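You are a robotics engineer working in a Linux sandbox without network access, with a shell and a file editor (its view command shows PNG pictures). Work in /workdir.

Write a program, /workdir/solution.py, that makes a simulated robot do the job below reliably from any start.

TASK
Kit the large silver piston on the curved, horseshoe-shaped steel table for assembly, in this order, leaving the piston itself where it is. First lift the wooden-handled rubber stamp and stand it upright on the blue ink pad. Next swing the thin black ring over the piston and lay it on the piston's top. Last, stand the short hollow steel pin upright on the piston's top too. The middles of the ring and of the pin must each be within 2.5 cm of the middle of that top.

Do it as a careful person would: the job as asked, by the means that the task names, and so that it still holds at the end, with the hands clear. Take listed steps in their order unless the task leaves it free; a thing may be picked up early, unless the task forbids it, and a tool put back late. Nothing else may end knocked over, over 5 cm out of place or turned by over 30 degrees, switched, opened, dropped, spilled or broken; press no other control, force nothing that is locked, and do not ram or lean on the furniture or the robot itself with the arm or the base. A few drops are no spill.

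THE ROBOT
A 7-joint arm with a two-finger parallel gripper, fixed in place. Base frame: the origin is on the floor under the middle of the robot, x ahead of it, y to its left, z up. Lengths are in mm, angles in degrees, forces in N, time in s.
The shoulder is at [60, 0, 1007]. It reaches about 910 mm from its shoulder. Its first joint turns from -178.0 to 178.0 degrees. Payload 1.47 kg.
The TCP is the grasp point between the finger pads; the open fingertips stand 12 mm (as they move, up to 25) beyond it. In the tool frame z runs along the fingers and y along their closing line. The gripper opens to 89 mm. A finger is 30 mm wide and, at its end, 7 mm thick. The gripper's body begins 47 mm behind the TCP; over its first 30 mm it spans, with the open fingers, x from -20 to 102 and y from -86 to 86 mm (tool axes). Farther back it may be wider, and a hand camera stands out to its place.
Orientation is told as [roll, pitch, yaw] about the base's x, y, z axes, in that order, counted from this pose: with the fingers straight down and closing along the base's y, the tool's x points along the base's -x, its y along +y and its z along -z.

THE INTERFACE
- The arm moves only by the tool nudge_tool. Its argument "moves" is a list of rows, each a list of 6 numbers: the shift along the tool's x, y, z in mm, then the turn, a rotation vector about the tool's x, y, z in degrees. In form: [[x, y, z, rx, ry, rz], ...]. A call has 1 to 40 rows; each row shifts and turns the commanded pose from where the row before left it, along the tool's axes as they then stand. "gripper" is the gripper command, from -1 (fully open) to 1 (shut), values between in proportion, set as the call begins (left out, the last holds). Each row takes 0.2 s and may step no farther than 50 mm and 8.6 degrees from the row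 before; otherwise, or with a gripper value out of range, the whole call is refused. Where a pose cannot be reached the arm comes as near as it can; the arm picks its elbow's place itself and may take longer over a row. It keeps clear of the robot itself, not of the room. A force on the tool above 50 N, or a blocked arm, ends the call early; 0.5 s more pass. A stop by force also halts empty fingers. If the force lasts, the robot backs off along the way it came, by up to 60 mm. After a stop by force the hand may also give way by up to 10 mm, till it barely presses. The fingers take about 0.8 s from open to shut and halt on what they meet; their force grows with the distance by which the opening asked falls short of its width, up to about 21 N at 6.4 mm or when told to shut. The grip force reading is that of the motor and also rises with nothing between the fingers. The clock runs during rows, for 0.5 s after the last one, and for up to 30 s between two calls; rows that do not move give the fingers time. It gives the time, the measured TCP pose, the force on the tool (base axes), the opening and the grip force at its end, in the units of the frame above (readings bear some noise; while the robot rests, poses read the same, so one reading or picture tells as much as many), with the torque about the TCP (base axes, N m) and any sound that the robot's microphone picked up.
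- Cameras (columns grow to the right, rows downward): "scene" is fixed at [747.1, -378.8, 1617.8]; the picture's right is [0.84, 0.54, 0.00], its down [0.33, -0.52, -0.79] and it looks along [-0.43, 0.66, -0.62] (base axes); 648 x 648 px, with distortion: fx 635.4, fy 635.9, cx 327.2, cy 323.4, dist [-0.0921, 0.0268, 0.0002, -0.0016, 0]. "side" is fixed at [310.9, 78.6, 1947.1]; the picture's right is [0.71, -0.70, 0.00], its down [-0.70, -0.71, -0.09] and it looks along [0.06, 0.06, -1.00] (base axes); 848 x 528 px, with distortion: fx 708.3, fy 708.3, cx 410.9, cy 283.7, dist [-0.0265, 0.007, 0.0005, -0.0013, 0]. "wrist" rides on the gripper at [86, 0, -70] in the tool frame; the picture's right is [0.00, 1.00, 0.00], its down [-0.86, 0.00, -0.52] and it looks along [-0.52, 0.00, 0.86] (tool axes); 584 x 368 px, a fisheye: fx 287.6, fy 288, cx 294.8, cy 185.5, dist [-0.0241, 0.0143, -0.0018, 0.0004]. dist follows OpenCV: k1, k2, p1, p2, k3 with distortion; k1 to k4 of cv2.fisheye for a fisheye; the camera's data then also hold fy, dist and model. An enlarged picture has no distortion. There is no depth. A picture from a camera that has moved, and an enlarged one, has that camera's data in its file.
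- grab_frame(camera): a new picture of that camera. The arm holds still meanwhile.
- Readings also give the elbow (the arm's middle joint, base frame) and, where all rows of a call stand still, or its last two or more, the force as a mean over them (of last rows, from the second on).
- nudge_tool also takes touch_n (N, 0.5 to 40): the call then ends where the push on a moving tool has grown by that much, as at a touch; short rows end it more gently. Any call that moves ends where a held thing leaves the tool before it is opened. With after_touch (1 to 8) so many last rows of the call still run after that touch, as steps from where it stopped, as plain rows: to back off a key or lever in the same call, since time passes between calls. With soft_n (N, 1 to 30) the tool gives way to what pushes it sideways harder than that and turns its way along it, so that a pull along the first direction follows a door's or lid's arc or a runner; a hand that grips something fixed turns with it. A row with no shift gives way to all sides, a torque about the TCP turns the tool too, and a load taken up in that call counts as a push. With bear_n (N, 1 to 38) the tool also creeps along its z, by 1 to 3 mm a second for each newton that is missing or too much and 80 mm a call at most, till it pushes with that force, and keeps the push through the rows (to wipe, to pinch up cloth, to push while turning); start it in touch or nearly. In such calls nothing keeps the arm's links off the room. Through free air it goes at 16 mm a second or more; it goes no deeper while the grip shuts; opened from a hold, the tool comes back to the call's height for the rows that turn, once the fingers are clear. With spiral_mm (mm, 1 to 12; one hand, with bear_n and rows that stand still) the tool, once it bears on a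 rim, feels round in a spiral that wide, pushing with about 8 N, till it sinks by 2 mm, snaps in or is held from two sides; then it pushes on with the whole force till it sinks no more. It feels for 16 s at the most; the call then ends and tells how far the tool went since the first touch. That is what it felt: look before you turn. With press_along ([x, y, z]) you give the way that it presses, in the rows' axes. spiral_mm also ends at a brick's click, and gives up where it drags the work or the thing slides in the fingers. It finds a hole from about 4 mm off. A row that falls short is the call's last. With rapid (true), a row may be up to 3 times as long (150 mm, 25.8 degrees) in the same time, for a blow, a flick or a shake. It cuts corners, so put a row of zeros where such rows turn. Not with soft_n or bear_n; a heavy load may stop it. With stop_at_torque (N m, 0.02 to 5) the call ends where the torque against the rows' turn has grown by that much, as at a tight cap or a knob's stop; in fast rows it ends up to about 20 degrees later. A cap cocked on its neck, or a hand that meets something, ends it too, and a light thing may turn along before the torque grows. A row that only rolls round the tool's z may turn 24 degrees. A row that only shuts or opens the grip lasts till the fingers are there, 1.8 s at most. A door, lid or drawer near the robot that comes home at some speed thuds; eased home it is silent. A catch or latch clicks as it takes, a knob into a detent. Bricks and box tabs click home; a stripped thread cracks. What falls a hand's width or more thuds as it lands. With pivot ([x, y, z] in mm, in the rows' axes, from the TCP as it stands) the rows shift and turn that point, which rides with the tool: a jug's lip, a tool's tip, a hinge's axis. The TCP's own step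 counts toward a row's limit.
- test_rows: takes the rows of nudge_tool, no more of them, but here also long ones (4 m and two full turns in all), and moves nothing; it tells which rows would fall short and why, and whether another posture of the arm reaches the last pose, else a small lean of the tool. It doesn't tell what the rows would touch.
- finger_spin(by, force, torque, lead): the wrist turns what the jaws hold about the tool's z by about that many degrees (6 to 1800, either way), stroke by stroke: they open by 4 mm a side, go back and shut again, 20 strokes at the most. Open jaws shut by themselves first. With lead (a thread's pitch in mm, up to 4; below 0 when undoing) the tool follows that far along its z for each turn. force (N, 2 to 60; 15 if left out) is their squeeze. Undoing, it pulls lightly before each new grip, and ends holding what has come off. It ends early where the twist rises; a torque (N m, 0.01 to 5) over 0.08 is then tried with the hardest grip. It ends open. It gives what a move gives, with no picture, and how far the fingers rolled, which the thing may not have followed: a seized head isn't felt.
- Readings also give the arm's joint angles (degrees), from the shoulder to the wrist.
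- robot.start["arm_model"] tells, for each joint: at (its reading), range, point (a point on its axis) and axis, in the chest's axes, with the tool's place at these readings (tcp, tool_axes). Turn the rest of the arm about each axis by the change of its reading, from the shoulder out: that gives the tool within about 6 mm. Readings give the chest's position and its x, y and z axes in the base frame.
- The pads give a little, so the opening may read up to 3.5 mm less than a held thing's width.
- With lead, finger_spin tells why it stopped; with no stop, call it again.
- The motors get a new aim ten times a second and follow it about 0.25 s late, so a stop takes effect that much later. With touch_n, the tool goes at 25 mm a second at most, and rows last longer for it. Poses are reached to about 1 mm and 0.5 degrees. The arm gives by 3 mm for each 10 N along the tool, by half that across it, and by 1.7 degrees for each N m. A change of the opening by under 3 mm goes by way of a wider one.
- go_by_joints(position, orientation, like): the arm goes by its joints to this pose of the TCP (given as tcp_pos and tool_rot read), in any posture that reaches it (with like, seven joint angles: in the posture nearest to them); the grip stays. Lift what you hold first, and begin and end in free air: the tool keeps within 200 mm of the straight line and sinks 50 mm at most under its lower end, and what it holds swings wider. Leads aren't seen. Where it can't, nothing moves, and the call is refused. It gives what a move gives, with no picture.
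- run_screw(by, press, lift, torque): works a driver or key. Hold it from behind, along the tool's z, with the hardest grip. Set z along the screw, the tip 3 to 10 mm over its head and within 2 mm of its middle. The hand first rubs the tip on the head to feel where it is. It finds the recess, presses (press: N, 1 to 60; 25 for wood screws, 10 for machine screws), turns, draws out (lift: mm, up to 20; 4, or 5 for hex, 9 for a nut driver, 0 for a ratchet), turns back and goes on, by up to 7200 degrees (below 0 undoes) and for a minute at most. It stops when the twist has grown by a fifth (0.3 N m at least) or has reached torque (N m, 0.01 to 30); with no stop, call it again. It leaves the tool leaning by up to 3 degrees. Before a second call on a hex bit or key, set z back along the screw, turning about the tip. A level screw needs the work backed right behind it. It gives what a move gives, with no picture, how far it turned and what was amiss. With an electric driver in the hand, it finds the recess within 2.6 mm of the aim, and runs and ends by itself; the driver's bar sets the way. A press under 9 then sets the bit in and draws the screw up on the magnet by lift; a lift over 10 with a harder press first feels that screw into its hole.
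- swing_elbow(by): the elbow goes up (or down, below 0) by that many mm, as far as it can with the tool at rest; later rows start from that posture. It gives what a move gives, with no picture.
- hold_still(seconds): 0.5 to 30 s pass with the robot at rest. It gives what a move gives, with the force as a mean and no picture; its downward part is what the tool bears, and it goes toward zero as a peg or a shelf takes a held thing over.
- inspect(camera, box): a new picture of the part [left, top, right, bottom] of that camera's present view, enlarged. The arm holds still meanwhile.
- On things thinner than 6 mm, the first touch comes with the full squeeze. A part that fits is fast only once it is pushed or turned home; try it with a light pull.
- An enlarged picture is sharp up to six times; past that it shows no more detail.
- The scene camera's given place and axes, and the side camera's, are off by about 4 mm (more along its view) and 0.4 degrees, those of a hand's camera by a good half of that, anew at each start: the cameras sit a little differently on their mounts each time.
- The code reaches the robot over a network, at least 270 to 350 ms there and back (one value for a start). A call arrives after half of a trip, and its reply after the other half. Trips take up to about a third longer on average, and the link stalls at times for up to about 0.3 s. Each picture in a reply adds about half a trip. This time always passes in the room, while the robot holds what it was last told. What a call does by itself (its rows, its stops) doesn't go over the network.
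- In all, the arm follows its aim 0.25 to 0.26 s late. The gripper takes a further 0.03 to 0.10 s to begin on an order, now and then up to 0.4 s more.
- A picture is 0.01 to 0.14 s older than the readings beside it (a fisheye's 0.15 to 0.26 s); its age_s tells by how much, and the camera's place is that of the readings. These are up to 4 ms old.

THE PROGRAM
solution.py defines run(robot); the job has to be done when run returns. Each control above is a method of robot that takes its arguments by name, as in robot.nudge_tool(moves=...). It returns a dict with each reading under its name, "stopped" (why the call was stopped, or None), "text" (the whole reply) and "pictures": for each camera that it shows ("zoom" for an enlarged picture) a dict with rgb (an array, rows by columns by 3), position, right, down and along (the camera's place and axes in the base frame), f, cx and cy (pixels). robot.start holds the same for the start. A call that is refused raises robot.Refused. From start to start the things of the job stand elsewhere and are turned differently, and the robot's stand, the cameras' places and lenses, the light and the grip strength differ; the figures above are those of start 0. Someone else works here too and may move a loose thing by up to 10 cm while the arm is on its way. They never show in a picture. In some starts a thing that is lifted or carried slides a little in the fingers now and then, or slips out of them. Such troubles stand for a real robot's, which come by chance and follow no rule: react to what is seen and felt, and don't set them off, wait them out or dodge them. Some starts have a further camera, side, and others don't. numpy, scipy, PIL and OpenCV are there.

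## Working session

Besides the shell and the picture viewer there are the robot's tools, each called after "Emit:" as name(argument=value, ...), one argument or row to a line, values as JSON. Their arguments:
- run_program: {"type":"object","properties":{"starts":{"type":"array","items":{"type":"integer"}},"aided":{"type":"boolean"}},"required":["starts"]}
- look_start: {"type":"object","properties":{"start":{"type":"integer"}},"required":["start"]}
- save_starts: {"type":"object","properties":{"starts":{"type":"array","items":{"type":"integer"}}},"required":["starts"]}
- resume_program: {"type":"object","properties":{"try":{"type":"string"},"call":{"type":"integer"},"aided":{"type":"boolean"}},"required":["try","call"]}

Start 0 reads:
t: 0.0
tcp_pos: [393.4, 243.5, 1223.9]
tool_rot: [0.0, 0.0, 0.0]
force: [0.3, 0.2, -0.2]
torque: [-0.01, 0.0, -0.01]
grip_width: 88.8
finger_force: 0.0
joint angles: [36.8, -4.7, -0.6, 79.0, -0.1, 105.7, -143.8]
elbow: [81.1, 17.0, 1305.1]
chest position: [0.1, -0.1, 1007.1]
chest axes: [[1.0, 0.0, 0.0], [0.0, 1.0, 0.0], [0.0, 0.0, 1.0]]
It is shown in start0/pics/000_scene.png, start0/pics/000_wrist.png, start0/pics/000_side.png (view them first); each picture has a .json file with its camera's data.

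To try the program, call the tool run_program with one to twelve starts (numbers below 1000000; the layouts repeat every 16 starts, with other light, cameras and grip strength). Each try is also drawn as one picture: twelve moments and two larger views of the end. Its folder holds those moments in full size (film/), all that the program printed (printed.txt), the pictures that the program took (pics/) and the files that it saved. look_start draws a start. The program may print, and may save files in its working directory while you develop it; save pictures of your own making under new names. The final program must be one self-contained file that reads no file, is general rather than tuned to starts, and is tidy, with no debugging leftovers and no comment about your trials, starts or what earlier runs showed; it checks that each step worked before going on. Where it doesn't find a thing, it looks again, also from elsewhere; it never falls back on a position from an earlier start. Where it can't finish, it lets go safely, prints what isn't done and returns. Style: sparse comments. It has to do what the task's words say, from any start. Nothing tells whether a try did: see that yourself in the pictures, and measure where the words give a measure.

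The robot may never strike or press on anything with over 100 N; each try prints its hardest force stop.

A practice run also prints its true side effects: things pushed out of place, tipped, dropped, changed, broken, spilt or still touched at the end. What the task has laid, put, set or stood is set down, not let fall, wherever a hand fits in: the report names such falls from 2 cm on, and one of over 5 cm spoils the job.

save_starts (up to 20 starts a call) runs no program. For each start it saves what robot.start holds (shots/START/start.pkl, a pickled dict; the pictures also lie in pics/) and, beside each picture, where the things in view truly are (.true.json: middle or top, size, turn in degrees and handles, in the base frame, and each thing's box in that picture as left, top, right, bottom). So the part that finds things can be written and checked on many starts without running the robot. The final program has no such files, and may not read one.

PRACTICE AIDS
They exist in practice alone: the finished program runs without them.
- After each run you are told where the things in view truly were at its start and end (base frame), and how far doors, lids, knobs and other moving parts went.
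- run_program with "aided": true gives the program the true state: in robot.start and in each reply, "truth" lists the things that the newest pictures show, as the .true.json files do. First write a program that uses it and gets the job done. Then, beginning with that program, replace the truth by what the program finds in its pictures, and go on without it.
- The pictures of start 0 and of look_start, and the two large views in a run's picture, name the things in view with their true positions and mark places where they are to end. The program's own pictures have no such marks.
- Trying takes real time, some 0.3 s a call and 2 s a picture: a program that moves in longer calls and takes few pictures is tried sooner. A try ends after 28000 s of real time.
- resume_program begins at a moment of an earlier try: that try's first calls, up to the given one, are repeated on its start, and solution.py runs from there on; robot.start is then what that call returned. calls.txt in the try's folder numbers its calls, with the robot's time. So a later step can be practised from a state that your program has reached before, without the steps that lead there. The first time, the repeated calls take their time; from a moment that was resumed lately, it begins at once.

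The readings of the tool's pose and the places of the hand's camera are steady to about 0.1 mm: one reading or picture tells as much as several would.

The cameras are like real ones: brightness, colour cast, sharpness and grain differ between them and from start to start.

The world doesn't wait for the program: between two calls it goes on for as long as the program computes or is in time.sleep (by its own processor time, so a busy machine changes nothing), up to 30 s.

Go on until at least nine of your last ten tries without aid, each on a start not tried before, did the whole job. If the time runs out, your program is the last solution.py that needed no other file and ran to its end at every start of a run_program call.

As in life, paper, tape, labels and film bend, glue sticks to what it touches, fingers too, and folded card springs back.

```bash
cd /workdir; ls -laR . | head -50; for f in start0/pics/*.json; do echo $f; cat $f; echo; done; python3 -c "import cv2, numpy, scipy; print(cv2.__version__, numpy.__version__, scipy.__version__)"; nproc; free -g
```

```text
.:
total 16
drwxr-xr-x  4 agent agent 4096 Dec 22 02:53 .
drwxr-xr-x 22 root  root  4096 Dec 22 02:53 ..
drwxr-xr-x  2 agent agent 4096 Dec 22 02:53 pics
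drwxr-xr-x  3 agent agent 4096 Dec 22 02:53 start0

./pics:
total 8
drwxr-xr-x 2 agent agent 4096 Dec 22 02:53 .
drwxr-xr-x 4 agent agent 4096 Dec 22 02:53 ..

./start0:
total 12
drwxr-xr-x 3 agent agent 4096 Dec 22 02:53 .
drwxr-xr-x 4 agent agent 4096 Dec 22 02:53 ..
drwxr-xr-x 2 agent agent 4096 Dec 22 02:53 pics

./start0/pics:
total 1452
drwxr-xr-x 2 agent agent   4096 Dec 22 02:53 .
drwxr-xr-x 3 agent agent   4096 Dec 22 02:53 ..
-rw-r--r-- 1 agent agent    275 Jan  1  1970 000_scene.json
-rw-r--r-- 1 agent agent 613094 Jan  1  1970 000_scene.png
-rw-r--r-- 1 agent agent    273 Jan  1  1970 000_side.json
-rw-r--r-- 1 agent agent 569680 Jan  1  1970 000_side.png
-rw-r--r-- 1 agent agent    270 Jan  1  1970 000_wrist.json
-rw-r--r-- 1 agent agent 278007 Jan  1  1970 000_wrist.png
start0/pics/000_scene.json
{"position": [747.1, -378.8, 1617.8], "right": [0.8415, 0.5403, 0.0], "down": [0.3325, -0.5179, -0.7882], "along": [-0.4258, 0.6633, -0.6154], "f": 635.4, "cx": 327.2, "cy": 323.4, "fy": 635.9, "dist": [-0.0921, 0.0268, 0.0002, -0.0016, 0], "model": "radial", "age_s": 0.113}
start0/pics/000_side.json
{"position": [310.9, 78.6, 1947.1], "right": [0.7127, -0.7014, 0.0], "down": [-0.6988, -0.7101, -0.0859], "along": [0.0603, 0.0612, -0.9963], "f": 708.3, "cx": 410.9, "cy": 283.7, "fy": 708.3, "dist": [-0.0265, 0.007, 0.0005, -0.0013, 0], "model": "radial", "age_s": 0.126}
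start0/pics/000_wrist.json
{"position": [307.8, 243.1, 1293.7], "right": [-0.0006, 1.0, 0.0006], "down": [0.8562, 0.0002, 0.5168], "along": [0.5168, 0.0008, -0.8562], "f": 287.6, "cx": 294.8, "cy": 185.5, "fy": 288.0, "dist": [-0.0241, 0.0143, -0.0018, 0.0004], "model": "fisheye", "age_s": 0.247}
4.12.0 2.3.5 1.16.1
2
               total        used        free      shared  buff/cache   available
Mem:               3           0           3           0           0           3
Swap:              0           0           0
```

View /workdir/start0/pics/000_scene.png

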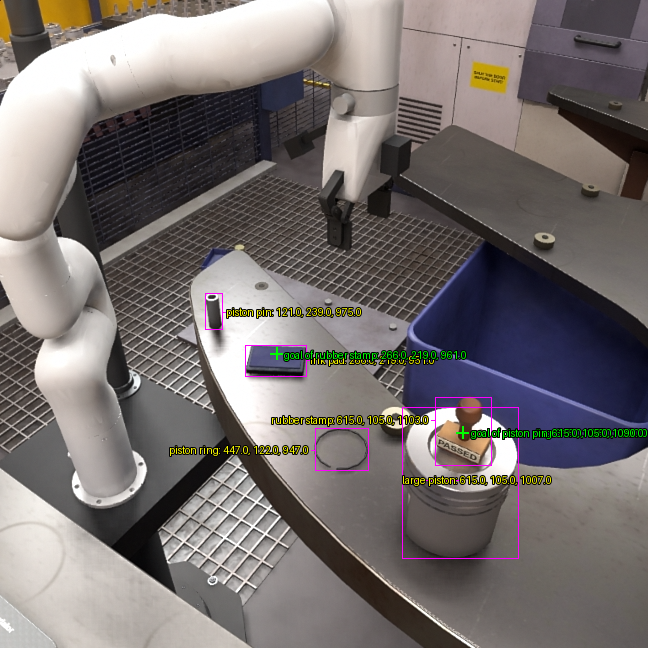

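View /workdir/start0/pics/000_wrist.png

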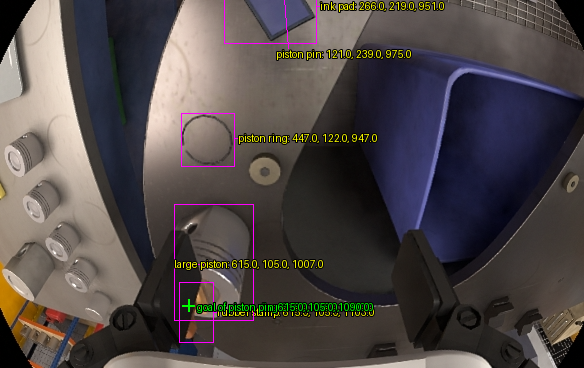

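View /workdir/start0/pics/000_side.png

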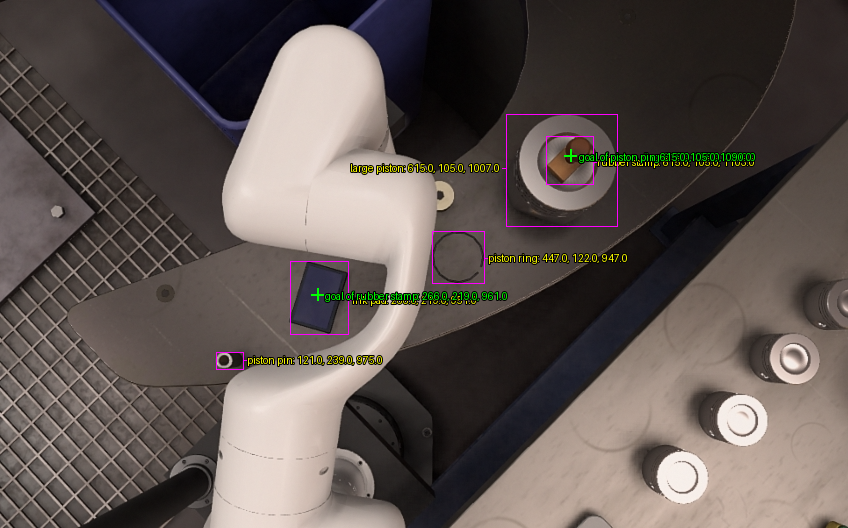

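Emit:
save_starts(
  starts=[0,1,2,3,4,5,6,7,8,9,10,11,12,13,14,15],
)

```text
shots/0: start.pkl, pics/000_scene.true.json, pics/000_wrist.true.json, pics/000_side.true.json
shots/1: start.pkl, pics/000_scene.true.json, pics/000_wrist.true.json, pics/000_side.true.json
shots/2: start.pkl, pics/000_scene.true.json, pics/000_wrist.true.json, pics/000_side.true.json
shots/3: start.pkl, pics/000_scene.true.json, pics/000_wrist.true.json, pics/000_side.true.json
shots/4: start.pkl, pics/000_scene.true.json, pics/000_wrist.true.json, pics/000_side.true.json
shots/5: start.pkl, pics/000_scene.true.json, pics/000_wrist.true.json, pics/000_side.true.json
shots/6: start.pkl, pics/000_scene.true.json, pics/000_wrist.true.json, pics/000_side.true.json
shots/7: start.pkl, pics/000_scene.true.json, pics/000_wrist.true.json, pics/000_side.true.json
shots/8: start.pkl, pics/000_scene.true.json, pics/000_wrist.true.json, pics/000_side.true.json
shots/9: start.pkl, pics/000_scene.true.json, pics/000_wrist.true.json, pics/000_side.true.json
shots/10: start.pkl, pics/000_scene.true.json, pics/000_wrist.true.json, pics/000_side.true.json
shots/11: start.pkl, pics/000_scene.true.json, pics/000_wrist.true.json, pics/000_side.true.json
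shots/12: start.pkl, pics/000_scene.true.json, pics/000_wrist.true.json, pics/000_side.true.json
shots/13: start.pkl, pics/000_scene.true.json, pics/000_wrist.true.json, pics/000_side.true.json
shots/14: start.pkl, pics/000_scene.true.json, pics/000_wrist.true.json, pics/000_side.true.json
shots/15: start.pkl, pics/000_scene.true.json, pics/000_wrist.true.json, pics/000_side.true.json
```

```bash
cd /workdir; ls shots/0 shots/0/pics; cat shots/0/pics/000_scene.true.json; echo; python3 -c "
import pickle
d=pickle.load(open('shots/0/start.pkl','rb'))
for k,v in d.items():
    if k=='pictures':
        for c,p in v.items(): print(c,{a:(b if a!='rgb' else b.shape) for a,b in p.items()})
    else: print(k,repr(v))
"
```

```text
shots/0:
pics
start.pkl

shots/0/pics:
000_scene.json
000_scene.png
000_scene.true.json
000_side.json
000_side.png
000_side.true.json
000_wrist.json
000_wrist.png
000_wrist.true.json
{"time_s": 0.0, "things": [{"name": "rubber stamp", "centre": [615.0, 105.0, 1103.0], "size": [54.0, 30.0, 70.0], "yaw": 0.0, "tilt": 0, "foot_top_z": [1068.0, 1138.0], "box": [435, 397, 491, 465]}, {"name": "ink pad", "centre": [266.0, 219.0, 951.0], "size": [90.0, 60.0, 13.0], "yaw": 29.0, "tilt": 0, "foot_top_z": [945.0, 958.0], "box": [245, 345, 306, 376]}, {"name": "piston ring", "centre": [447.0, 122.0, 947.0], "size": [77.0, 77.0, 6.0], "yaw": -75.0, "tilt": 0, "foot_top_z": [944.0, 950.0], "box": [315, 428, 368, 470]}, {"name": "large piston", "centre": [615.0, 105.0, 1007.0], "size": [125.0, 125.0, 125.0], "yaw": 25.0, "tilt": 0, "foot_top_z": [945.0, 1070.0], "box": [402, 407, 518, 558]}, {"name": "piston pin", "centre": [121.0, 239.0, 975.0], "size": [22.0, 22.0, 60.0], "yaw": -107.0, "tilt": 0, "foot_top_z": [945.0, 1005.0], "box": [205, 293, 222, 329]}]}
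stopped None
text 't: 0.0\ntcp_pos: [393.4, 243.5, 1223.9]\ntool_rot: [0.0, 0.0, 0.0]\nforce: [0.3, 0.2, -0.2]\ntorque: [-0.01, 0.0, -0.01]\ngrip_width: 88.8\nfinger_force: 0.0\njoint angles: [36.8, -4.7, -0.6, 79.0, -0.1, 105.7, -143.8]\nelbow: [81.1, 17.0, 1305.1]\nchest position: [0.1, -0.1, 1007.1]\nchest axes: [[1.0, 0.0, 0.0], [0.0, 1.0, 0.0], [0.0, 0.0, 1.0]]'
t 0.0
tcp_pos [393.4, 243.5, 1223.9]
tool_rot [0.0, 0.0, 0.0]
force [0.3, 0.2, -0.2]
torque [-0.01, 0.0, -0.01]
grip_width 88.8
finger_force 0.0
joint angles [36.8, -4.7, -0.6, 79.0, -0.1, 105.7, -143.8]
elbow [81.1, 17.0, 1305.1]
chest position [0.1, -0.1, 1007.1]
chest axes [[1.0, 0.0, 0.0], [0.0, 1.0, 0.0], [0.0, 0.0, 1.0]]
scene {'position': array([ 747.1, -378.8, 1617.8]), 'right': array([0.8415, 0.5403, 0.    ]), 'down': array([ 0.3325, -0.5179, -0.7882]), 'along': array([-0.4258,  0.6633, -0.6154]), 'f': 635.4, 'cx': 327.2, 'cy': 323.4, 'fy': 635.9, 'dist': array([-0.0921,  0.0268,  0.0002, -0.0016,  0.    ]), 'model': 'radial', 'age_s': 0.113, 'rgb': (648, 648, 3)}
wrist {'position': array([ 307.8,  243.1, 1293.7]), 'right': array([-6.e-04,  1.e+00,  6.e-04]), 'down': array([8.562e-01, 2.000e-04, 5.168e-01]), 'along': array([ 5.168e-01,  8.000e-04, -8.562e-01]), 'f': 287.6, 'cx': 294.8, 'cy': 185.5, 'fy': 288.0, 'dist': array([-0.0241,  0.0143, -0.0018,  0.0004]), 'model': 'fisheye', 'age_s': 0.247, 'rgb': (368, 584, 3)}
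side {'position': array([ 310.9,   78.6, 1947.1]), 'right': array([ 0.7127, -0.7014,  0.    ]), 'down': array([-0.6988, -0.7101, -0.0859]), 'along': array([ 0.0603,  0.0612, -0.9963]), 'f': 708.3, 'cx': 410.9, 'cy': 283.7, 'fy': 708.3, 'dist': array([-0.0265,  0.007 ,  0.0005, -0.0013,  0.    ]), 'model': 'radial', 'age_s': 0.126, 'rgb': (528, 848, 3)}
arm_model {'at': [36.76, -4.7, -0.59, 78.96, -0.05, 105.73, -143.84], 'range': [[-175.0, 175.0], [-116.0, 118.0], [-175.0, 175.0], [-3.0, 181.0], [-175.0, 175.0], [-95.0, 178.0], [-175.0, 175.0]], 'point': [[60.0, 0.0, 0.0], [60.0, 0.0, 0.0], [40.8, -14.4, 292.0], [83.0, 16.5, 296.3], [332.2, 198.6, 463.8], [332.2, 198.6, 463.8], [393.6, 243.4, 366.8]], 'axis': [[0.0, 0.0, 1.0], [-0.5984, 0.8012, 0.0], [-0.0657, -0.049, 0.9966], [-0.5902, 0.8073, 0.0008], [0.7771, 0.5679, 0.2712], [-0.59, 0.8074, -0.0001], [0.0001, 0.0, -1.0]], 'slides': [False, False, False, False, False, False, False], 'tcp': [393.6, 243.4, 217.0], 'tool_axes': [[-1.0, 0.0, -0.0001], [0.0, 1.0, 0.0], [0.0001, 0.0, -1.0]]}
```

```bash
cd /workdir; python3 -c "
import pickle,json,glob
for s in range(16):
    d=pickle.load(open(f'shots/{s}/start.pkl','rb'))
    print(s,d['tcp_pos'],d['tool_rot'],[ (k,v) for k,v in d.items() if 'chest' in k and 'pos' in k],list(d['pictures']))
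    for c,p in d['pictures'].items():
        if c!='wrist': print('   ',c,p['position'],p['along'],p['f'],p['rgb'].shape)
    T={}
    for f in glob.glob(f'shots/{s}/pics/*.true.json'):
        t=json.load(open(f))
        t=t if isinstance(t,list) else t.get('things',t)
        for o in t: T.setdefault(o['name'],[o,[]])[1].append(f.split('_')[-1][:-10])
    for n,(o,c) in sorted(T.items()): print('     ',n,{k:v for k,v in o.items() if k not in('name','box')},c)
"
```

```text
0 [393.4, 243.5, 1223.9] [0.0, 0.0, 0.0] [('chest position', [0.1, -0.1, 1007.1])] ['scene', 'wrist', 'side']
    scene [ 747.1 -378.8 1617.8] [-0.4258  0.6633 -0.6154] 635.4 (648, 648, 3)
    side [ 310.9   78.6 1947.1] [ 0.0603  0.0612 -0.9963] 708.3 (528, 848, 3)
      ink pad {'centre': [266.0, 219.0, 951.0], 'size': [90.0, 60.0, 13.0], 'yaw': 29.0, 'tilt': 0, 'foot_top_z': [945.0, 958.0]} ['wrist', 'side', 'scene']
      large piston {'centre': [615.0, 105.0, 1007.0], 'size': [125.0, 125.0, 125.0], 'yaw': 25.0, 'tilt': 0, 'foot_top_z': [945.0, 1070.0]} ['wrist', 'side', 'scene']
      piston pin {'centre': [121.0, 239.0, 975.0], 'size': [22.0, 22.0, 60.0], 'yaw': -107.0, 'tilt': 0, 'foot_top_z': [945.0, 1005.0]} ['wrist', 'side', 'scene']
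      piston ring {'centre': [447.0, 122.0, 947.0], 'size': [77.0, 77.0, 6.0], 'yaw': -75.0, 'tilt': 0, 'foot_top_z': [944.0, 950.0]} ['wrist', 'side', 'scene']
      rubber stamp {'centre': [615.0, 105.0, 1103.0], 'size': [54.0, 30.0, 70.0], 'yaw': 0.0, 'tilt': 0, 'foot_top_z': [1068.0, 1138.0]} ['wrist', 'side', 'scene']
1 [358.6, -113.9, 1223.9] [0.0, 0.0, 0.0] [('chest position', [-0.1, -0.0, 1006.9])] ['scene', 'wrist', 'side']
    scene [ 601.1  818.8 1607.8] [-0.3428 -0.7577 -0.5554] 499.5 (648, 648, 3)
    side [ 274.9  249.5 2028.7] [ 0.     -0.0998 -0.995 ] 684.9 (528, 848, 3)
      gauge plunger {'centre': [-10.0, -340.0, 1122.0], 'handles': [[-10.0, -340.0, 1166.0]], 'moves': 'slides', 'axis': [0.0, 0.0, -1.0], 'now': -0.0, 'shut_open': [0.0, 28.0]} ['wrist', 'side', 'scene']
      ink pad {'centre': [94.0, 329.0, 951.0], 'size': [90.0, 60.0, 13.0], 'yaw': 62.0, 'tilt': 0, 'foot_top_z': [945.0, 958.0]} ['wrist', 'side', 'scene']
      large piston {'centre': [615.0, 105.0, 1007.0], 'size': [125.0, 125.0, 125.0], 'yaw': 25.0, 'tilt': 0, 'foot_top_z': [945.0, 1070.0]} ['wrist', 'side', 'scene']
      parts scale {'centre': [250.0, -380.0, 909.0], 'size': [170.0, 220.0, 18.0], 'yaw': 0.0, 'tilt': 0, 'foot_top_z': [900.0, 918.0]} ['wrist', 'side', 'scene']
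      piston pin {'centre': [207.0, 218.0, 975.0], 'size': [22.0, 22.0, 60.0], 'yaw': -175.0, 'tilt': 0, 'foot_top_z': [945.0, 1005.0]} ['wrist', 'side', 'scene']
      piston ring {'centre': [393.0, 108.0, 947.0], 'size': [77.0, 77.0, 6.0], 'yaw': 43.0, 'tilt': 0, 'foot_top_z': [944.0, 950.0]} ['wrist', 'side', 'scene']
      rubber stamp {'centre': [615.0, 105.0, 1103.0], 'size': [54.0, 30.0, 70.0], 'yaw': 0.0, 'tilt': 0, 'foot_top_z': [1068.0, 1138.0]} ['wrist', 'side', 'scene']
      small piston {'centre': [450.0, -310.0, 932.0], 'size': [72.0, 72.0, 64.0], 'yaw': -10.0, 'tilt': 0, 'foot_top_z': [900.0, 964.0]} ['wrist', 'wrist', 'side', 'side', 'scene', 'scene']
2 [376.5, 108.4, 1259.6] [0.0, 0.0, 0.0] [('chest position', [0.0, -0.1, 1007.0])] ['scene', 'wrist', 'side']
    scene [ 958.9 -219.6 1595.2] [-0.6206  0.4946 -0.6085] 779.7 (648, 648, 3)
    side [ 638.4  392.6 1888.8] [-0.2278 -0.2922 -0.9288] 733.9 (528, 848, 3)
      ink pad {'centre': [330.0, 249.0, 951.0], 'size': [90.0, 60.0, 13.0], 'yaw': 126.0, 'tilt': 0, 'foot_top_z': [945.0, 958.0]} ['wrist', 'side', 'scene']
      large piston {'centre': [665.0, 105.0, 1007.0], 'size': [125.0, 125.0, 125.0], 'yaw': 25.0, 'tilt': 0, 'foot_top_z': [945.0, 1070.0]} ['wrist', 'side', 'scene']
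      piston pin {'centre': [175.0, 310.0, 975.0], 'size': [22.0, 22.0, 60.0], 'yaw': -85.0, 'tilt': 0, 'foot_top_z': [945.0, 1005.0]} ['wrist', 'side', 'scene']
      piston ring {'centre': [460.0, 142.0, 947.0], 'size': [77.0, 77.0, 6.0], 'yaw': -141.0, 'tilt': 0, 'foot_top_z': [944.0, 950.0]} ['wrist', 'side', 'scene']
      rubber stamp {'centre': [665.0, 105.0, 1103.0], 'size': [54.0, 30.0, 70.0], 'yaw': 0.0, 'tilt': 0, 'foot_top_z': [1068.0, 1138.0]} ['wrist', 'side', 'scene']
3 [231.5, 221.5, 1269.4] [0.0, 0.0, 0.0] [('chest position', [0.1, 0.3, 1007.0])] ['scene', 'wrist', 'side']
    scene [ 712.4  828.1 2079. ] [-0.2756 -0.5578 -0.7829] 779.7 (648, 648, 3)
    side [ 315.4  203.4 1988.6] [ 0.07   -0.0792 -0.9944] 594.9 (528, 848, 3)
      ink pad {'centre': [229.0, 262.0, 951.0], 'size': [90.0, 60.0, 13.0], 'yaw': -46.0, 'tilt': 0, 'foot_top_z': [945.0, 958.0]} ['wrist', 'side', 'scene']
      large piston {'centre': [665.0, 105.0, 1007.0], 'size': [125.0, 125.0, 125.0], 'yaw': 25.0, 'tilt': 0, 'foot_top_z': [945.0, 1070.0]} ['wrist', 'side', 'scene']
      piston pin {'centre': [376.0, 290.0, 975.0], 'size': [22.0, 22.0, 60.0], 'yaw': 31.0, 'tilt': 0, 'foot_top_z': [945.0, 1005.0]} ['wrist', 'side', 'scene']
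      piston ring {'centre': [442.0, 178.0, 947.0], 'size': [77.0, 77.0, 6.0], 'yaw': 130.0, 'tilt': 0, 'foot_top_z': [944.0, 950.0]} ['wrist', 'side', 'scene']
      rubber stamp {'centre': [665.0, 105.0, 1103.0], 'size': [54.0, 30.0, 70.0], 'yaw': 0.0, 'tilt': 0, 'foot_top_z': [1068.0, 1138.0]} ['wrist', 'side', 'scene']
4 [415.2, 205.7, 1223.7] [0.0, 0.0, 0.0] [('chest position', [0.1, -0.2, 1007.1])] ['scene', 'wrist', 'side']
    scene [ 894.6  370.5 1791.1] [-0.5477 -0.2453 -0.7999] 610.2 (648, 648, 3)
    side [ 154.1 -177.8 2296.3] [ 0.1399  0.2937 -0.9456] 733.9 (528, 848, 3)
      ink pad {'centre': [178.0, 308.0, 951.0], 'size': [90.0, 60.0, 13.0], 'yaw': -136.0, 'tilt': 0, 'foot_top_z': [945.0, 958.0]} ['wrist', 'side', 'scene']
      large piston {'centre': [665.0, 105.0, 1007.0], 'size': [125.0, 125.0, 125.0], 'yaw': 25.0, 'tilt': 0, 'foot_top_z': [945.0, 1070.0]} ['wrist', 'side', 'scene']
      piston pin {'centre': [357.0, 242.0, 975.0], 'size': [22.0, 22.0, 60.0], 'yaw': 6.0, 'tilt': 0, 'foot_top_z': [945.0, 1005.0]} ['wrist', 'side', 'scene']
      piston ring {'centre': [506.0, 84.0, 947.0], 'size': [77.0, 77.0, 6.0], 'yaw': 48.0, 'tilt': 0, 'foot_top_z': [944.0, 950.0]} ['wrist', 'side', 'scene']
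      rubber stamp {'centre': [665.0, 105.0, 1103.0], 'size': [54.0, 30.0, 70.0], 'yaw': 0.0, 'tilt': 0, 'foot_top_z': [1068.0, 1138.0]} ['wrist', 'side', 'scene']
5 [316.1, 51.1, 1272.8] [0.0, 0.0, 0.0] [('chest position', [-0.0, 0.3, 1007.2])] ['scene', 'wrist', 'side']
    scene [1006.5  124.3 1700.1] [-0.6909  0.0345 -0.7221] 596.2 (648, 648, 3)
    side [ 427.2  502.  1956.7] [-0.0937 -0.3712 -0.9238] 705.5 (528, 848, 3)
      ink pad {'centre': [176.0, 357.0, 951.0], 'size': [90.0, 60.0, 13.0], 'yaw': 158.0, 'tilt': 0, 'foot_top_z': [945.0, 958.0]} ['wrist', 'side', 'scene']
      large piston {'centre': [665.0, 105.0, 1007.0], 'size': [125.0, 125.0, 125.0], 'yaw': 25.0, 'tilt': 0, 'foot_top_z': [945.0, 1070.0]} ['wrist', 'side', 'scene']
      piston pin {'centre': [153.0, 254.0, 975.0], 'size': [22.0, 22.0, 60.0], 'yaw': 40.0, 'tilt': 0, 'foot_top_z': [945.0, 1005.0]} ['wrist', 'side', 'scene']
      piston ring {'centre': [416.0, 172.0, 947.0], 'size': [77.0, 77.0, 6.0], 'yaw': -76.0, 'tilt': 0, 'foot_top_z': [944.0, 950.0]} ['wrist', 'side', 'scene']
      rubber stamp {'centre': [665.0, 105.0, 1103.0], 'size': [54.0, 30.0, 70.0], 'yaw': 0.0, 'tilt': 0, 'foot_top_z': [1068.0, 1138.0]} ['wrist', 'side', 'scene']
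6 [205.0, 309.1, 1223.9] [0.0, 0.0, 0.0] [('chest position', [-0.0, -0.1, 1007.1])] ['scene', 'wrist', 'side']
    scene [ 505.7 -354.5 1779.9] [-0.1365  0.6331 -0.7619] 651.5 (648, 648, 3)
    side [ 218.5  450.2 2314.1] [ 0.0637 -0.2503 -0.9661] 733.9 (528, 848, 3)
      ink pad {'centre': [155.0, 302.0, 951.0], 'size': [90.0, 60.0, 13.0], 'yaw': 51.0, 'tilt': 0, 'foot_top_z': [945.0, 958.0]} ['wrist', 'side', 'scene']
      large piston {'centre': [615.0, 105.0, 1007.0], 'size': [125.0, 125.0, 125.0], 'yaw': 25.0, 'tilt': 0, 'foot_top_z': [945.0, 1070.0]} ['wrist', 'side', 'scene']
      piston pin {'centre': [240.0, 339.0, 975.0], 'size': [22.0, 22.0, 60.0], 'yaw': -109.0, 'tilt': 0, 'foot_top_z': [945.0, 1005.0]} ['wrist', 'side', 'scene']
      piston ring {'centre': [383.0, 142.0, 947.0], 'size': [77.0, 77.0, 6.0], 'yaw': -10.0, 'tilt': 0, 'foot_top_z': [944.0, 950.0]} ['wrist', 'side', 'scene']
      rubber stamp {'centre': [615.0, 105.0, 1103.0], 'size': [54.0, 30.0, 70.0], 'yaw': 0.0, 'tilt': 0, 'foot_top_z': [1068.0, 1138.0]} ['wrist', 'side', 'scene']
7 [185.9, 261.1, 1315.1] [0.0, 0.0, 0.0] [('chest position', [-0.1, 0.0, 1006.9])] ['scene', 'wrist', 'side']
    scene [ 695.7  552.7 1833.7] [-0.3891 -0.4247 -0.8175] 558.4 (648, 648, 3)
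    side [  96.9  421.2 1974.1] [ 0.191  -0.3214 -0.9275] 614.8 (528, 848, 3)
      ink pad {'centre': [100.0, 351.0, 951.0], 'size': [90.0, 60.0, 13.0], 'yaw': -6.0, 'tilt': 0, 'foot_top_z': [945.0, 958.0]} ['wrist', 'side', 'scene']
      large piston {'centre': [615.0, 105.0, 1007.0], 'size': [125.0, 125.0, 125.0], 'yaw': 25.0, 'tilt': 0, 'foot_top_z': [945.0, 1070.0]} ['wrist', 'side', 'scene']
      piston pin {'centre': [320.0, 294.0, 975.0], 'size': [22.0, 22.0, 60.0], 'yaw': -109.0, 'tilt': 0, 'foot_top_z': [945.0, 1005.0]} ['wrist', 'side', 'scene']
      piston ring {'centre': [426.0, 178.0, 947.0], 'size': [77.0, 77.0, 6.0], 'yaw': -114.0, 'tilt': 0, 'foot_top_z': [944.0, 950.0]} ['wrist', 'side', 'scene']
      rubber stamp {'centre': [615.0, 105.0, 1103.0], 'size': [54.0, 30.0, 70.0], 'yaw': 0.0, 'tilt': 0, 'foot_top_z': [1068.0, 1138.0]} ['wrist', 'side', 'scene']
8 [319.8, 20.1, 1318.5] [0.0, 0.0, 0.0] [('chest position', [0.1, -0.1, 1006.9])] ['scene', 'wrist', 'side']
    scene [  58.5  632.7 1782.2] [ 0.3289 -0.5852 -0.7412] 613.6 (648, 648, 3)
    side [  31.1  138.9 2283.5] [ 0.2855  0.03   -0.9579] 674.3 (528, 848, 3)
      ink pad {'centre': [243.0, 305.0, 951.0], 'size': [90.0, 60.0, 13.0], 'yaw': 127.0, 'tilt': 0, 'foot_top_z': [945.0, 958.0]} ['wrist', 'side', 'scene']
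      large piston {'centre': [665.0, 105.0, 1007.0], 'size': [125.0, 125.0, 125.0], 'yaw': 25.0, 'tilt': 0, 'foot_top_z': [945.0, 1070.0]} ['wrist', 'side', 'scene']
      piston pin {'centre': [509.0, 54.0, 975.0], 'size': [22.0, 22.0, 60.0], 'yaw': -11.0, 'tilt': 0, 'foot_top_z': [945.0, 1005.0]} ['wrist', 'side', 'scene']
      piston ring {'centre': [399.0, 232.0, 947.0], 'size': [77.0, 77.0, 6.0], 'yaw': 132.0, 'tilt': 0, 'foot_top_z': [944.0, 950.0]} ['wrist', 'side', 'scene']
      rubber stamp {'centre': [665.0, 105.0, 1103.0], 'size': [54.0, 30.0, 70.0], 'yaw': 0.0, 'tilt': 0, 'foot_top_z': [1068.0, 1138.0]} ['wrist', 'side', 'scene']
9 [346.7, -182.2, 1270.2] [0.0, 0.0, 0.0] [('chest position', [0.0, -0.2, 1007.1])] ['scene', 'wrist', 'side']
    scene [ 886.   240.8 1815.8] [-0.4963 -0.2025 -0.8442] 590.4 (648, 648, 3)
    side [ 243.4  117.2 1993.5] [ 0.163  -0.0042 -0.9866] 475.7 (528, 848, 3)
      gauge plunger {'centre': [40.0, -340.0, 1122.0], 'handles': [[40.0, -340.0, 1166.0]], 'moves': 'slides', 'axis': [0.0, 0.0, -1.0], 'now': -0.0, 'shut_open': [0.0, 28.0]} ['wrist', 'side', 'scene']
      ink pad {'centre': [275.0, 174.0, 951.0], 'size': [90.0, 60.0, 13.0], 'yaw': -177.0, 'tilt': 0, 'foot_top_z': [945.0, 958.0]} ['wrist', 'side', 'scene']
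      large piston {'centre': [665.0, 105.0, 1007.0], 'size': [125.0, 125.0, 125.0], 'yaw': 25.0, 'tilt': 0, 'foot_top_z': [945.0, 1070.0]} ['wrist', 'side', 'scene']
      parts scale {'centre': [300.0, -380.0, 909.0], 'size': [170.0, 220.0, 18.0], 'yaw': 0.0, 'tilt': 0, 'foot_top_z': [900.0, 918.0]} ['wrist', 'side', 'scene']
      piston pin {'centre': [473.0, 56.0, 975.0], 'size': [22.0, 22.0, 60.0], 'yaw': 179.0, 'tilt': 0, 'foot_top_z': [945.0, 1005.0]} ['wrist', 'side', 'scene']
      piston ring {'centre': [467.0, 154.0, 947.0], 'size': [77.0, 77.0, 6.0], 'yaw': 166.0, 'tilt': 0, 'foot_top_z': [944.0, 950.0]} ['wrist', 'side', 'scene']
      rubber stamp {'centre': [665.0, 105.0, 1103.0], 'size': [54.0, 30.0, 70.0], 'yaw': 0.0, 'tilt': 0, 'foot_top_z': [1068.0, 1138.0]} ['wrist', 'side', 'scene']
      small piston {'centre': [500.0, -310.0, 932.0], 'size': [72.0, 72.0, 64.0], 'yaw': -10.0, 'tilt': 0, 'foot_top_z': [900.0, 964.0]} ['wrist', 'side', 'scene']
10 [310.0, 219.0, 1281.6] [0.0, 0.0, 0.0] [('chest position', [-0.1, -0.0, 1007.0])] ['scene', 'wrist', 'side']
    scene [ 977.4   10.5 1706.1] [-0.6695  0.1615 -0.7251] 604.9 (648, 648, 3)
    side [ 413.9 -131.6 1942. ] [ 0.0547  0.2956 -0.9537] 733.9 (528, 848, 3)
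      ink pad {'centre': [187.0, 332.0, 951.0], 'size': [90.0, 60.0, 13.0], 'yaw': 99.0, 'tilt': 0, 'foot_top_z': [945.0, 958.0]} ['wrist', 'side', 'scene']
      large piston {'centre': [665.0, 105.0, 1007.0], 'size': [125.0, 125.0, 125.0], 'yaw': 25.0, 'tilt': 0, 'foot_top_z': [945.0, 1070.0]} ['wrist', 'side', 'scene']
      piston pin {'centre': [190.0, 201.0, 975.0], 'size': [22.0, 22.0, 60.0], 'yaw': 135.0, 'tilt': 0, 'foot_top_z': [945.0, 1005.0]} ['wrist', 'side', 'scene']
      piston ring {'centre': [471.0, 111.0, 947.0], 'size': [77.0, 77.0, 6.0], 'yaw': 49.0, 'tilt': 0, 'foot_top_z': [944.0, 950.0]} ['wrist', 'side', 'scene']
      rubber stamp {'centre': [665.0, 105.0, 1103.0], 'size': [54.0, 30.0, 70.0], 'yaw': 0.0, 'tilt': 0, 'foot_top_z': [1068.0, 1138.0]} ['wrist', 'side', 'scene']
11 [389.7, 38.4, 1252.4] [0.0, 0.0, 0.0] [('chest position', [0.1, -0.1, 1007.1])] ['scene', 'wrist', 'side']
    scene [-190.8  829.4 1861.5] [ 0.4688 -0.6391 -0.6098] 779.7 (648, 648, 3)
    side [ 391.9  347.1 1919.2] [-0.0297 -0.2571 -0.9659] 733.9 (528, 848, 3)
      ink pad {'centre': [421.0, 152.0, 951.0], 'size': [90.0, 60.0, 13.0], 'yaw': -46.0, 'tilt': 0, 'foot_top_z': [945.0, 958.0]} ['wrist', 'side', 'scene']
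      large piston {'centre': [615.0, 105.0, 1007.0], 'size': [125.0, 125.0, 125.0], 'yaw': 25.0, 'tilt': 0, 'foot_top_z': [945.0, 1070.0]} ['wrist', 'side', 'scene']
      piston pin {'centre': [188.0, 176.0, 975.0], 'size': [22.0, 22.0, 60.0], 'yaw': 152.0, 'tilt': 0, 'foot_top_z': [945.0, 1005.0]} ['wrist', 'side', 'scene']
      piston ring {'centre': [274.0, 170.0, 947.0], 'size': [77.0, 77.0, 6.0], 'yaw': 89.0, 'tilt': 0, 'foot_top_z': [944.0, 950.0]} ['wrist', 'side', 'scene']
      rubber stamp {'centre': [615.0, 105.0, 1103.0], 'size': [54.0, 30.0, 70.0], 'yaw': 0.0, 'tilt': 0, 'foot_top_z': [1068.0, 1138.0]} ['wrist', 'side', 'scene']
12 [319.7, 21.5, 1289.8] [0.0, 0.0, 0.0] [('chest position', [0.1, 0.0, 1007.0])] ['scene', 'wrist', 'side']
    scene [ 954.5 -114.9 1687.2] [-0.6271  0.3402 -0.7007] 719.3 (648, 648, 3)
    side [ 191.   267.5 2308.1] [ 0.168  -0.0972 -0.981 ] 730.9 (528, 848, 3)
      ink pad {'centre': [260.0, 240.0, 951.0], 'size': [90.0, 60.0, 13.0], 'yaw': -160.0, 'tilt': 0, 'foot_top_z': [945.0, 958.0]} ['wrist', 'side', 'scene']
      large piston {'centre': [665.0, 105.0, 1007.0], 'size': [125.0, 125.0, 125.0], 'yaw': 25.0, 'tilt': 0, 'foot_top_z': [945.0, 1070.0]} ['wrist', 'side', 'scene']
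      piston pin {'centre': [295.0, 142.0, 975.0], 'size': [22.0, 22.0, 60.0], 'yaw': 119.0, 'tilt': 0, 'foot_top_z': [945.0, 1005.0]} ['wrist', 'side', 'scene']
      piston ring {'centre': [473.0, 142.0, 947.0], 'size': [77.0, 77.0, 6.0], 'yaw': 24.0, 'tilt': 0, 'foot_top_z': [944.0, 950.0]} ['wrist', 'side', 'scene']
      rubber stamp {'centre': [665.0, 105.0, 1103.0], 'size': [54.0, 30.0, 70.0], 'yaw': 0.0, 'tilt': 0, 'foot_top_z': [1068.0, 1138.0]} ['wrist', 'side', 'scene']
13 [313.3, -66.6, 1273.4] [0.0, 0.0, 0.0] [('chest position', [-0.1, -0.0, 1007.1])] ['scene', 'wrist', 'side']
    scene [ 349.1  993.1 2016.4] [-0.0197 -0.6851 -0.7282] 670.5 (648, 648, 3)
    side [ -49.1  368.6 2286.8] [ 0.3698 -0.1616 -0.9149] 733.9 (528, 848, 3)
      gauge plunger {'centre': [40.0, -340.0, 1122.0], 'handles': [[40.0, -340.0, 1166.0]], 'moves': 'slides', 'axis': [0.0, 0.0, -1.0], 'now': -0.0, 'shut_open': [0.0, 28.0]} ['wrist', 'side', 'scene']
      ink pad {'centre': [167.0, 271.0, 951.0], 'size': [90.0, 60.0, 13.0], 'yaw': 110.0, 'tilt': 0, 'foot_top_z': [945.0, 958.0]} ['wrist', 'side', 'scene']
      large piston {'centre': [665.0, 105.0, 1007.0], 'size': [125.0, 125.0, 125.0], 'yaw': 25.0, 'tilt': 0, 'foot_top_z': [945.0, 1070.0]} ['wrist', 'side', 'scene']
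      piston pin {'centre': [406.0, 129.0, 975.0], 'size': [22.0, 22.0, 60.0], 'yaw': -110.0, 'tilt': 0, 'foot_top_z': [945.0, 1005.0]} ['wrist', 'side', 'scene']
      piston ring {'centre': [289.0, 235.0, 947.0], 'size': [77.0, 77.0, 6.0], 'yaw': 16.0, 'tilt': 0, 'foot_top_z': [944.0, 950.0]} ['wrist', 'side', 'scene']
      rubber stamp {'centre': [665.0, 105.0, 1103.0], 'size': [54.0, 30.0, 70.0], 'yaw': 0.0, 'tilt': 0, 'foot_top_z': [1068.0, 1138.0]} ['wrist', 'side', 'scene']
14 [0.8, -320.5, 1275.9] [0.0, 0.0, 0.0] [('chest position', [0.2, -0.2, 1006.8])] ['scene', 'wrist', 'side']
    scene [ 620.6 -195.3 1799.6] [-0.5941 -0.1467 -0.7909] 553.1 (648, 648, 3)
    side [ 156.8   72.5 2238.4] [ 0.003  -0.3583 -0.9336] 692.9 (528, 848, 3)
      ink pad {'centre': [248.0, -229.0, 951.0], 'size': [90.0, 60.0, 13.0], 'yaw': -22.0, 'tilt': 0, 'foot_top_z': [945.0, 958.0]} ['wrist', 'side', 'scene']
      large piston {'centre': [105.0, -615.0, 1007.0], 'size': [125.0, 125.0, 125.0], 'yaw': -65.0, 'tilt': 0, 'foot_top_z': [945.0, 1070.0]} ['wrist', 'side', 'scene']
      piston pin {'centre': [263.0, -122.0, 975.0], 'size': [22.0, 22.0, 60.0], 'yaw': 80.0, 'tilt': 0, 'foot_top_z': [945.0, 1005.0]} ['wrist', 'side', 'scene']
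      piston ring {'centre': [124.0, -361.0, 947.0], 'size': [77.0, 77.0, 6.0], 'yaw': -38.0, 'tilt': 0, 'foot_top_z': [944.0, 950.0]} ['wrist', 'side', 'scene']
      rubber stamp {'centre': [105.0, -615.0, 1103.0], 'size': [54.0, 30.0, 70.0], 'yaw': -90.0, 'tilt': 0, 'foot_top_z': [1068.0, 1138.0]} ['wrist', 'side', 'scene']
15 [268.1, 285.5, 1224.1] [0.1, 0.0, -0.1] [('chest position', [-0.0, -0.2, 1007.1])] ['scene', 'wrist', 'side']
    scene [ 526.4  811.1 1596. ] [-0.1908 -0.8121 -0.5514] 571.4 (648, 648, 3)
    side [  96.7   69.4 2282.4] [ 0.2019  0.0745 -0.9766] 733.9 (528, 848, 3)
      ink pad {'centre': [234.0, 221.0, 951.0], 'size': [90.0, 60.0, 13.0], 'yaw': -67.0, 'tilt': 0, 'foot_top_z': [945.0, 958.0]} ['wrist', 'side', 'scene']
      large piston {'centre': [615.0, 105.0, 1007.0], 'size': [125.0, 125.0, 125.0], 'yaw': 25.0, 'tilt': 0, 'foot_top_z': [945.0, 1070.0]} ['wrist', 'side', 'scene']
      piston pin {'centre': [144.0, 287.0, 975.0], 'size': [22.0, 22.0, 60.0], 'yaw': 122.0, 'tilt': 0, 'foot_top_z': [945.0, 1005.0]} ['wrist', 'side', 'scene']
      piston ring {'centre': [421.0, 177.0, 947.0], 'size': [77.0, 77.0, 6.0], 'yaw': 78.0, 'tilt': 0, 'foot_top_z': [944.0, 950.0]} ['wrist', 'side', 'scene']
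      rubber stamp {'centre': [615.0, 105.0, 1103.0], 'size': [54.0, 30.0, 70.0], 'yaw': 0.0, 'tilt': 0, 'foot_top_z': [1068.0, 1138.0]} ['wrist', 'side', 'scene']
```

```bash
cd /workdir; mkdir -p view; python3 -c "
import cv2,numpy as np
for cam,sz in (('scene',(486,486)),('side',(500,311)),('wrist',(500,315))):
  for h in range(1):
    ims=[]
    for s in range(16):
        im=cv2.resize(cv2.imread(f'shots/{s}/pics/000_{cam}.png'),sz,interpolation=cv2.INTER_AREA)
        cv2.putText(im,str(s),(5,25),0,0.8,(0,255,0),2); ims.append(im)
    cv2.imwrite(f'view/all_{cam}.png',np.vstack([np.hstack(ims[i*4:i*4+4]) for i in range(4)]))
"
```

```text
(no output)
```

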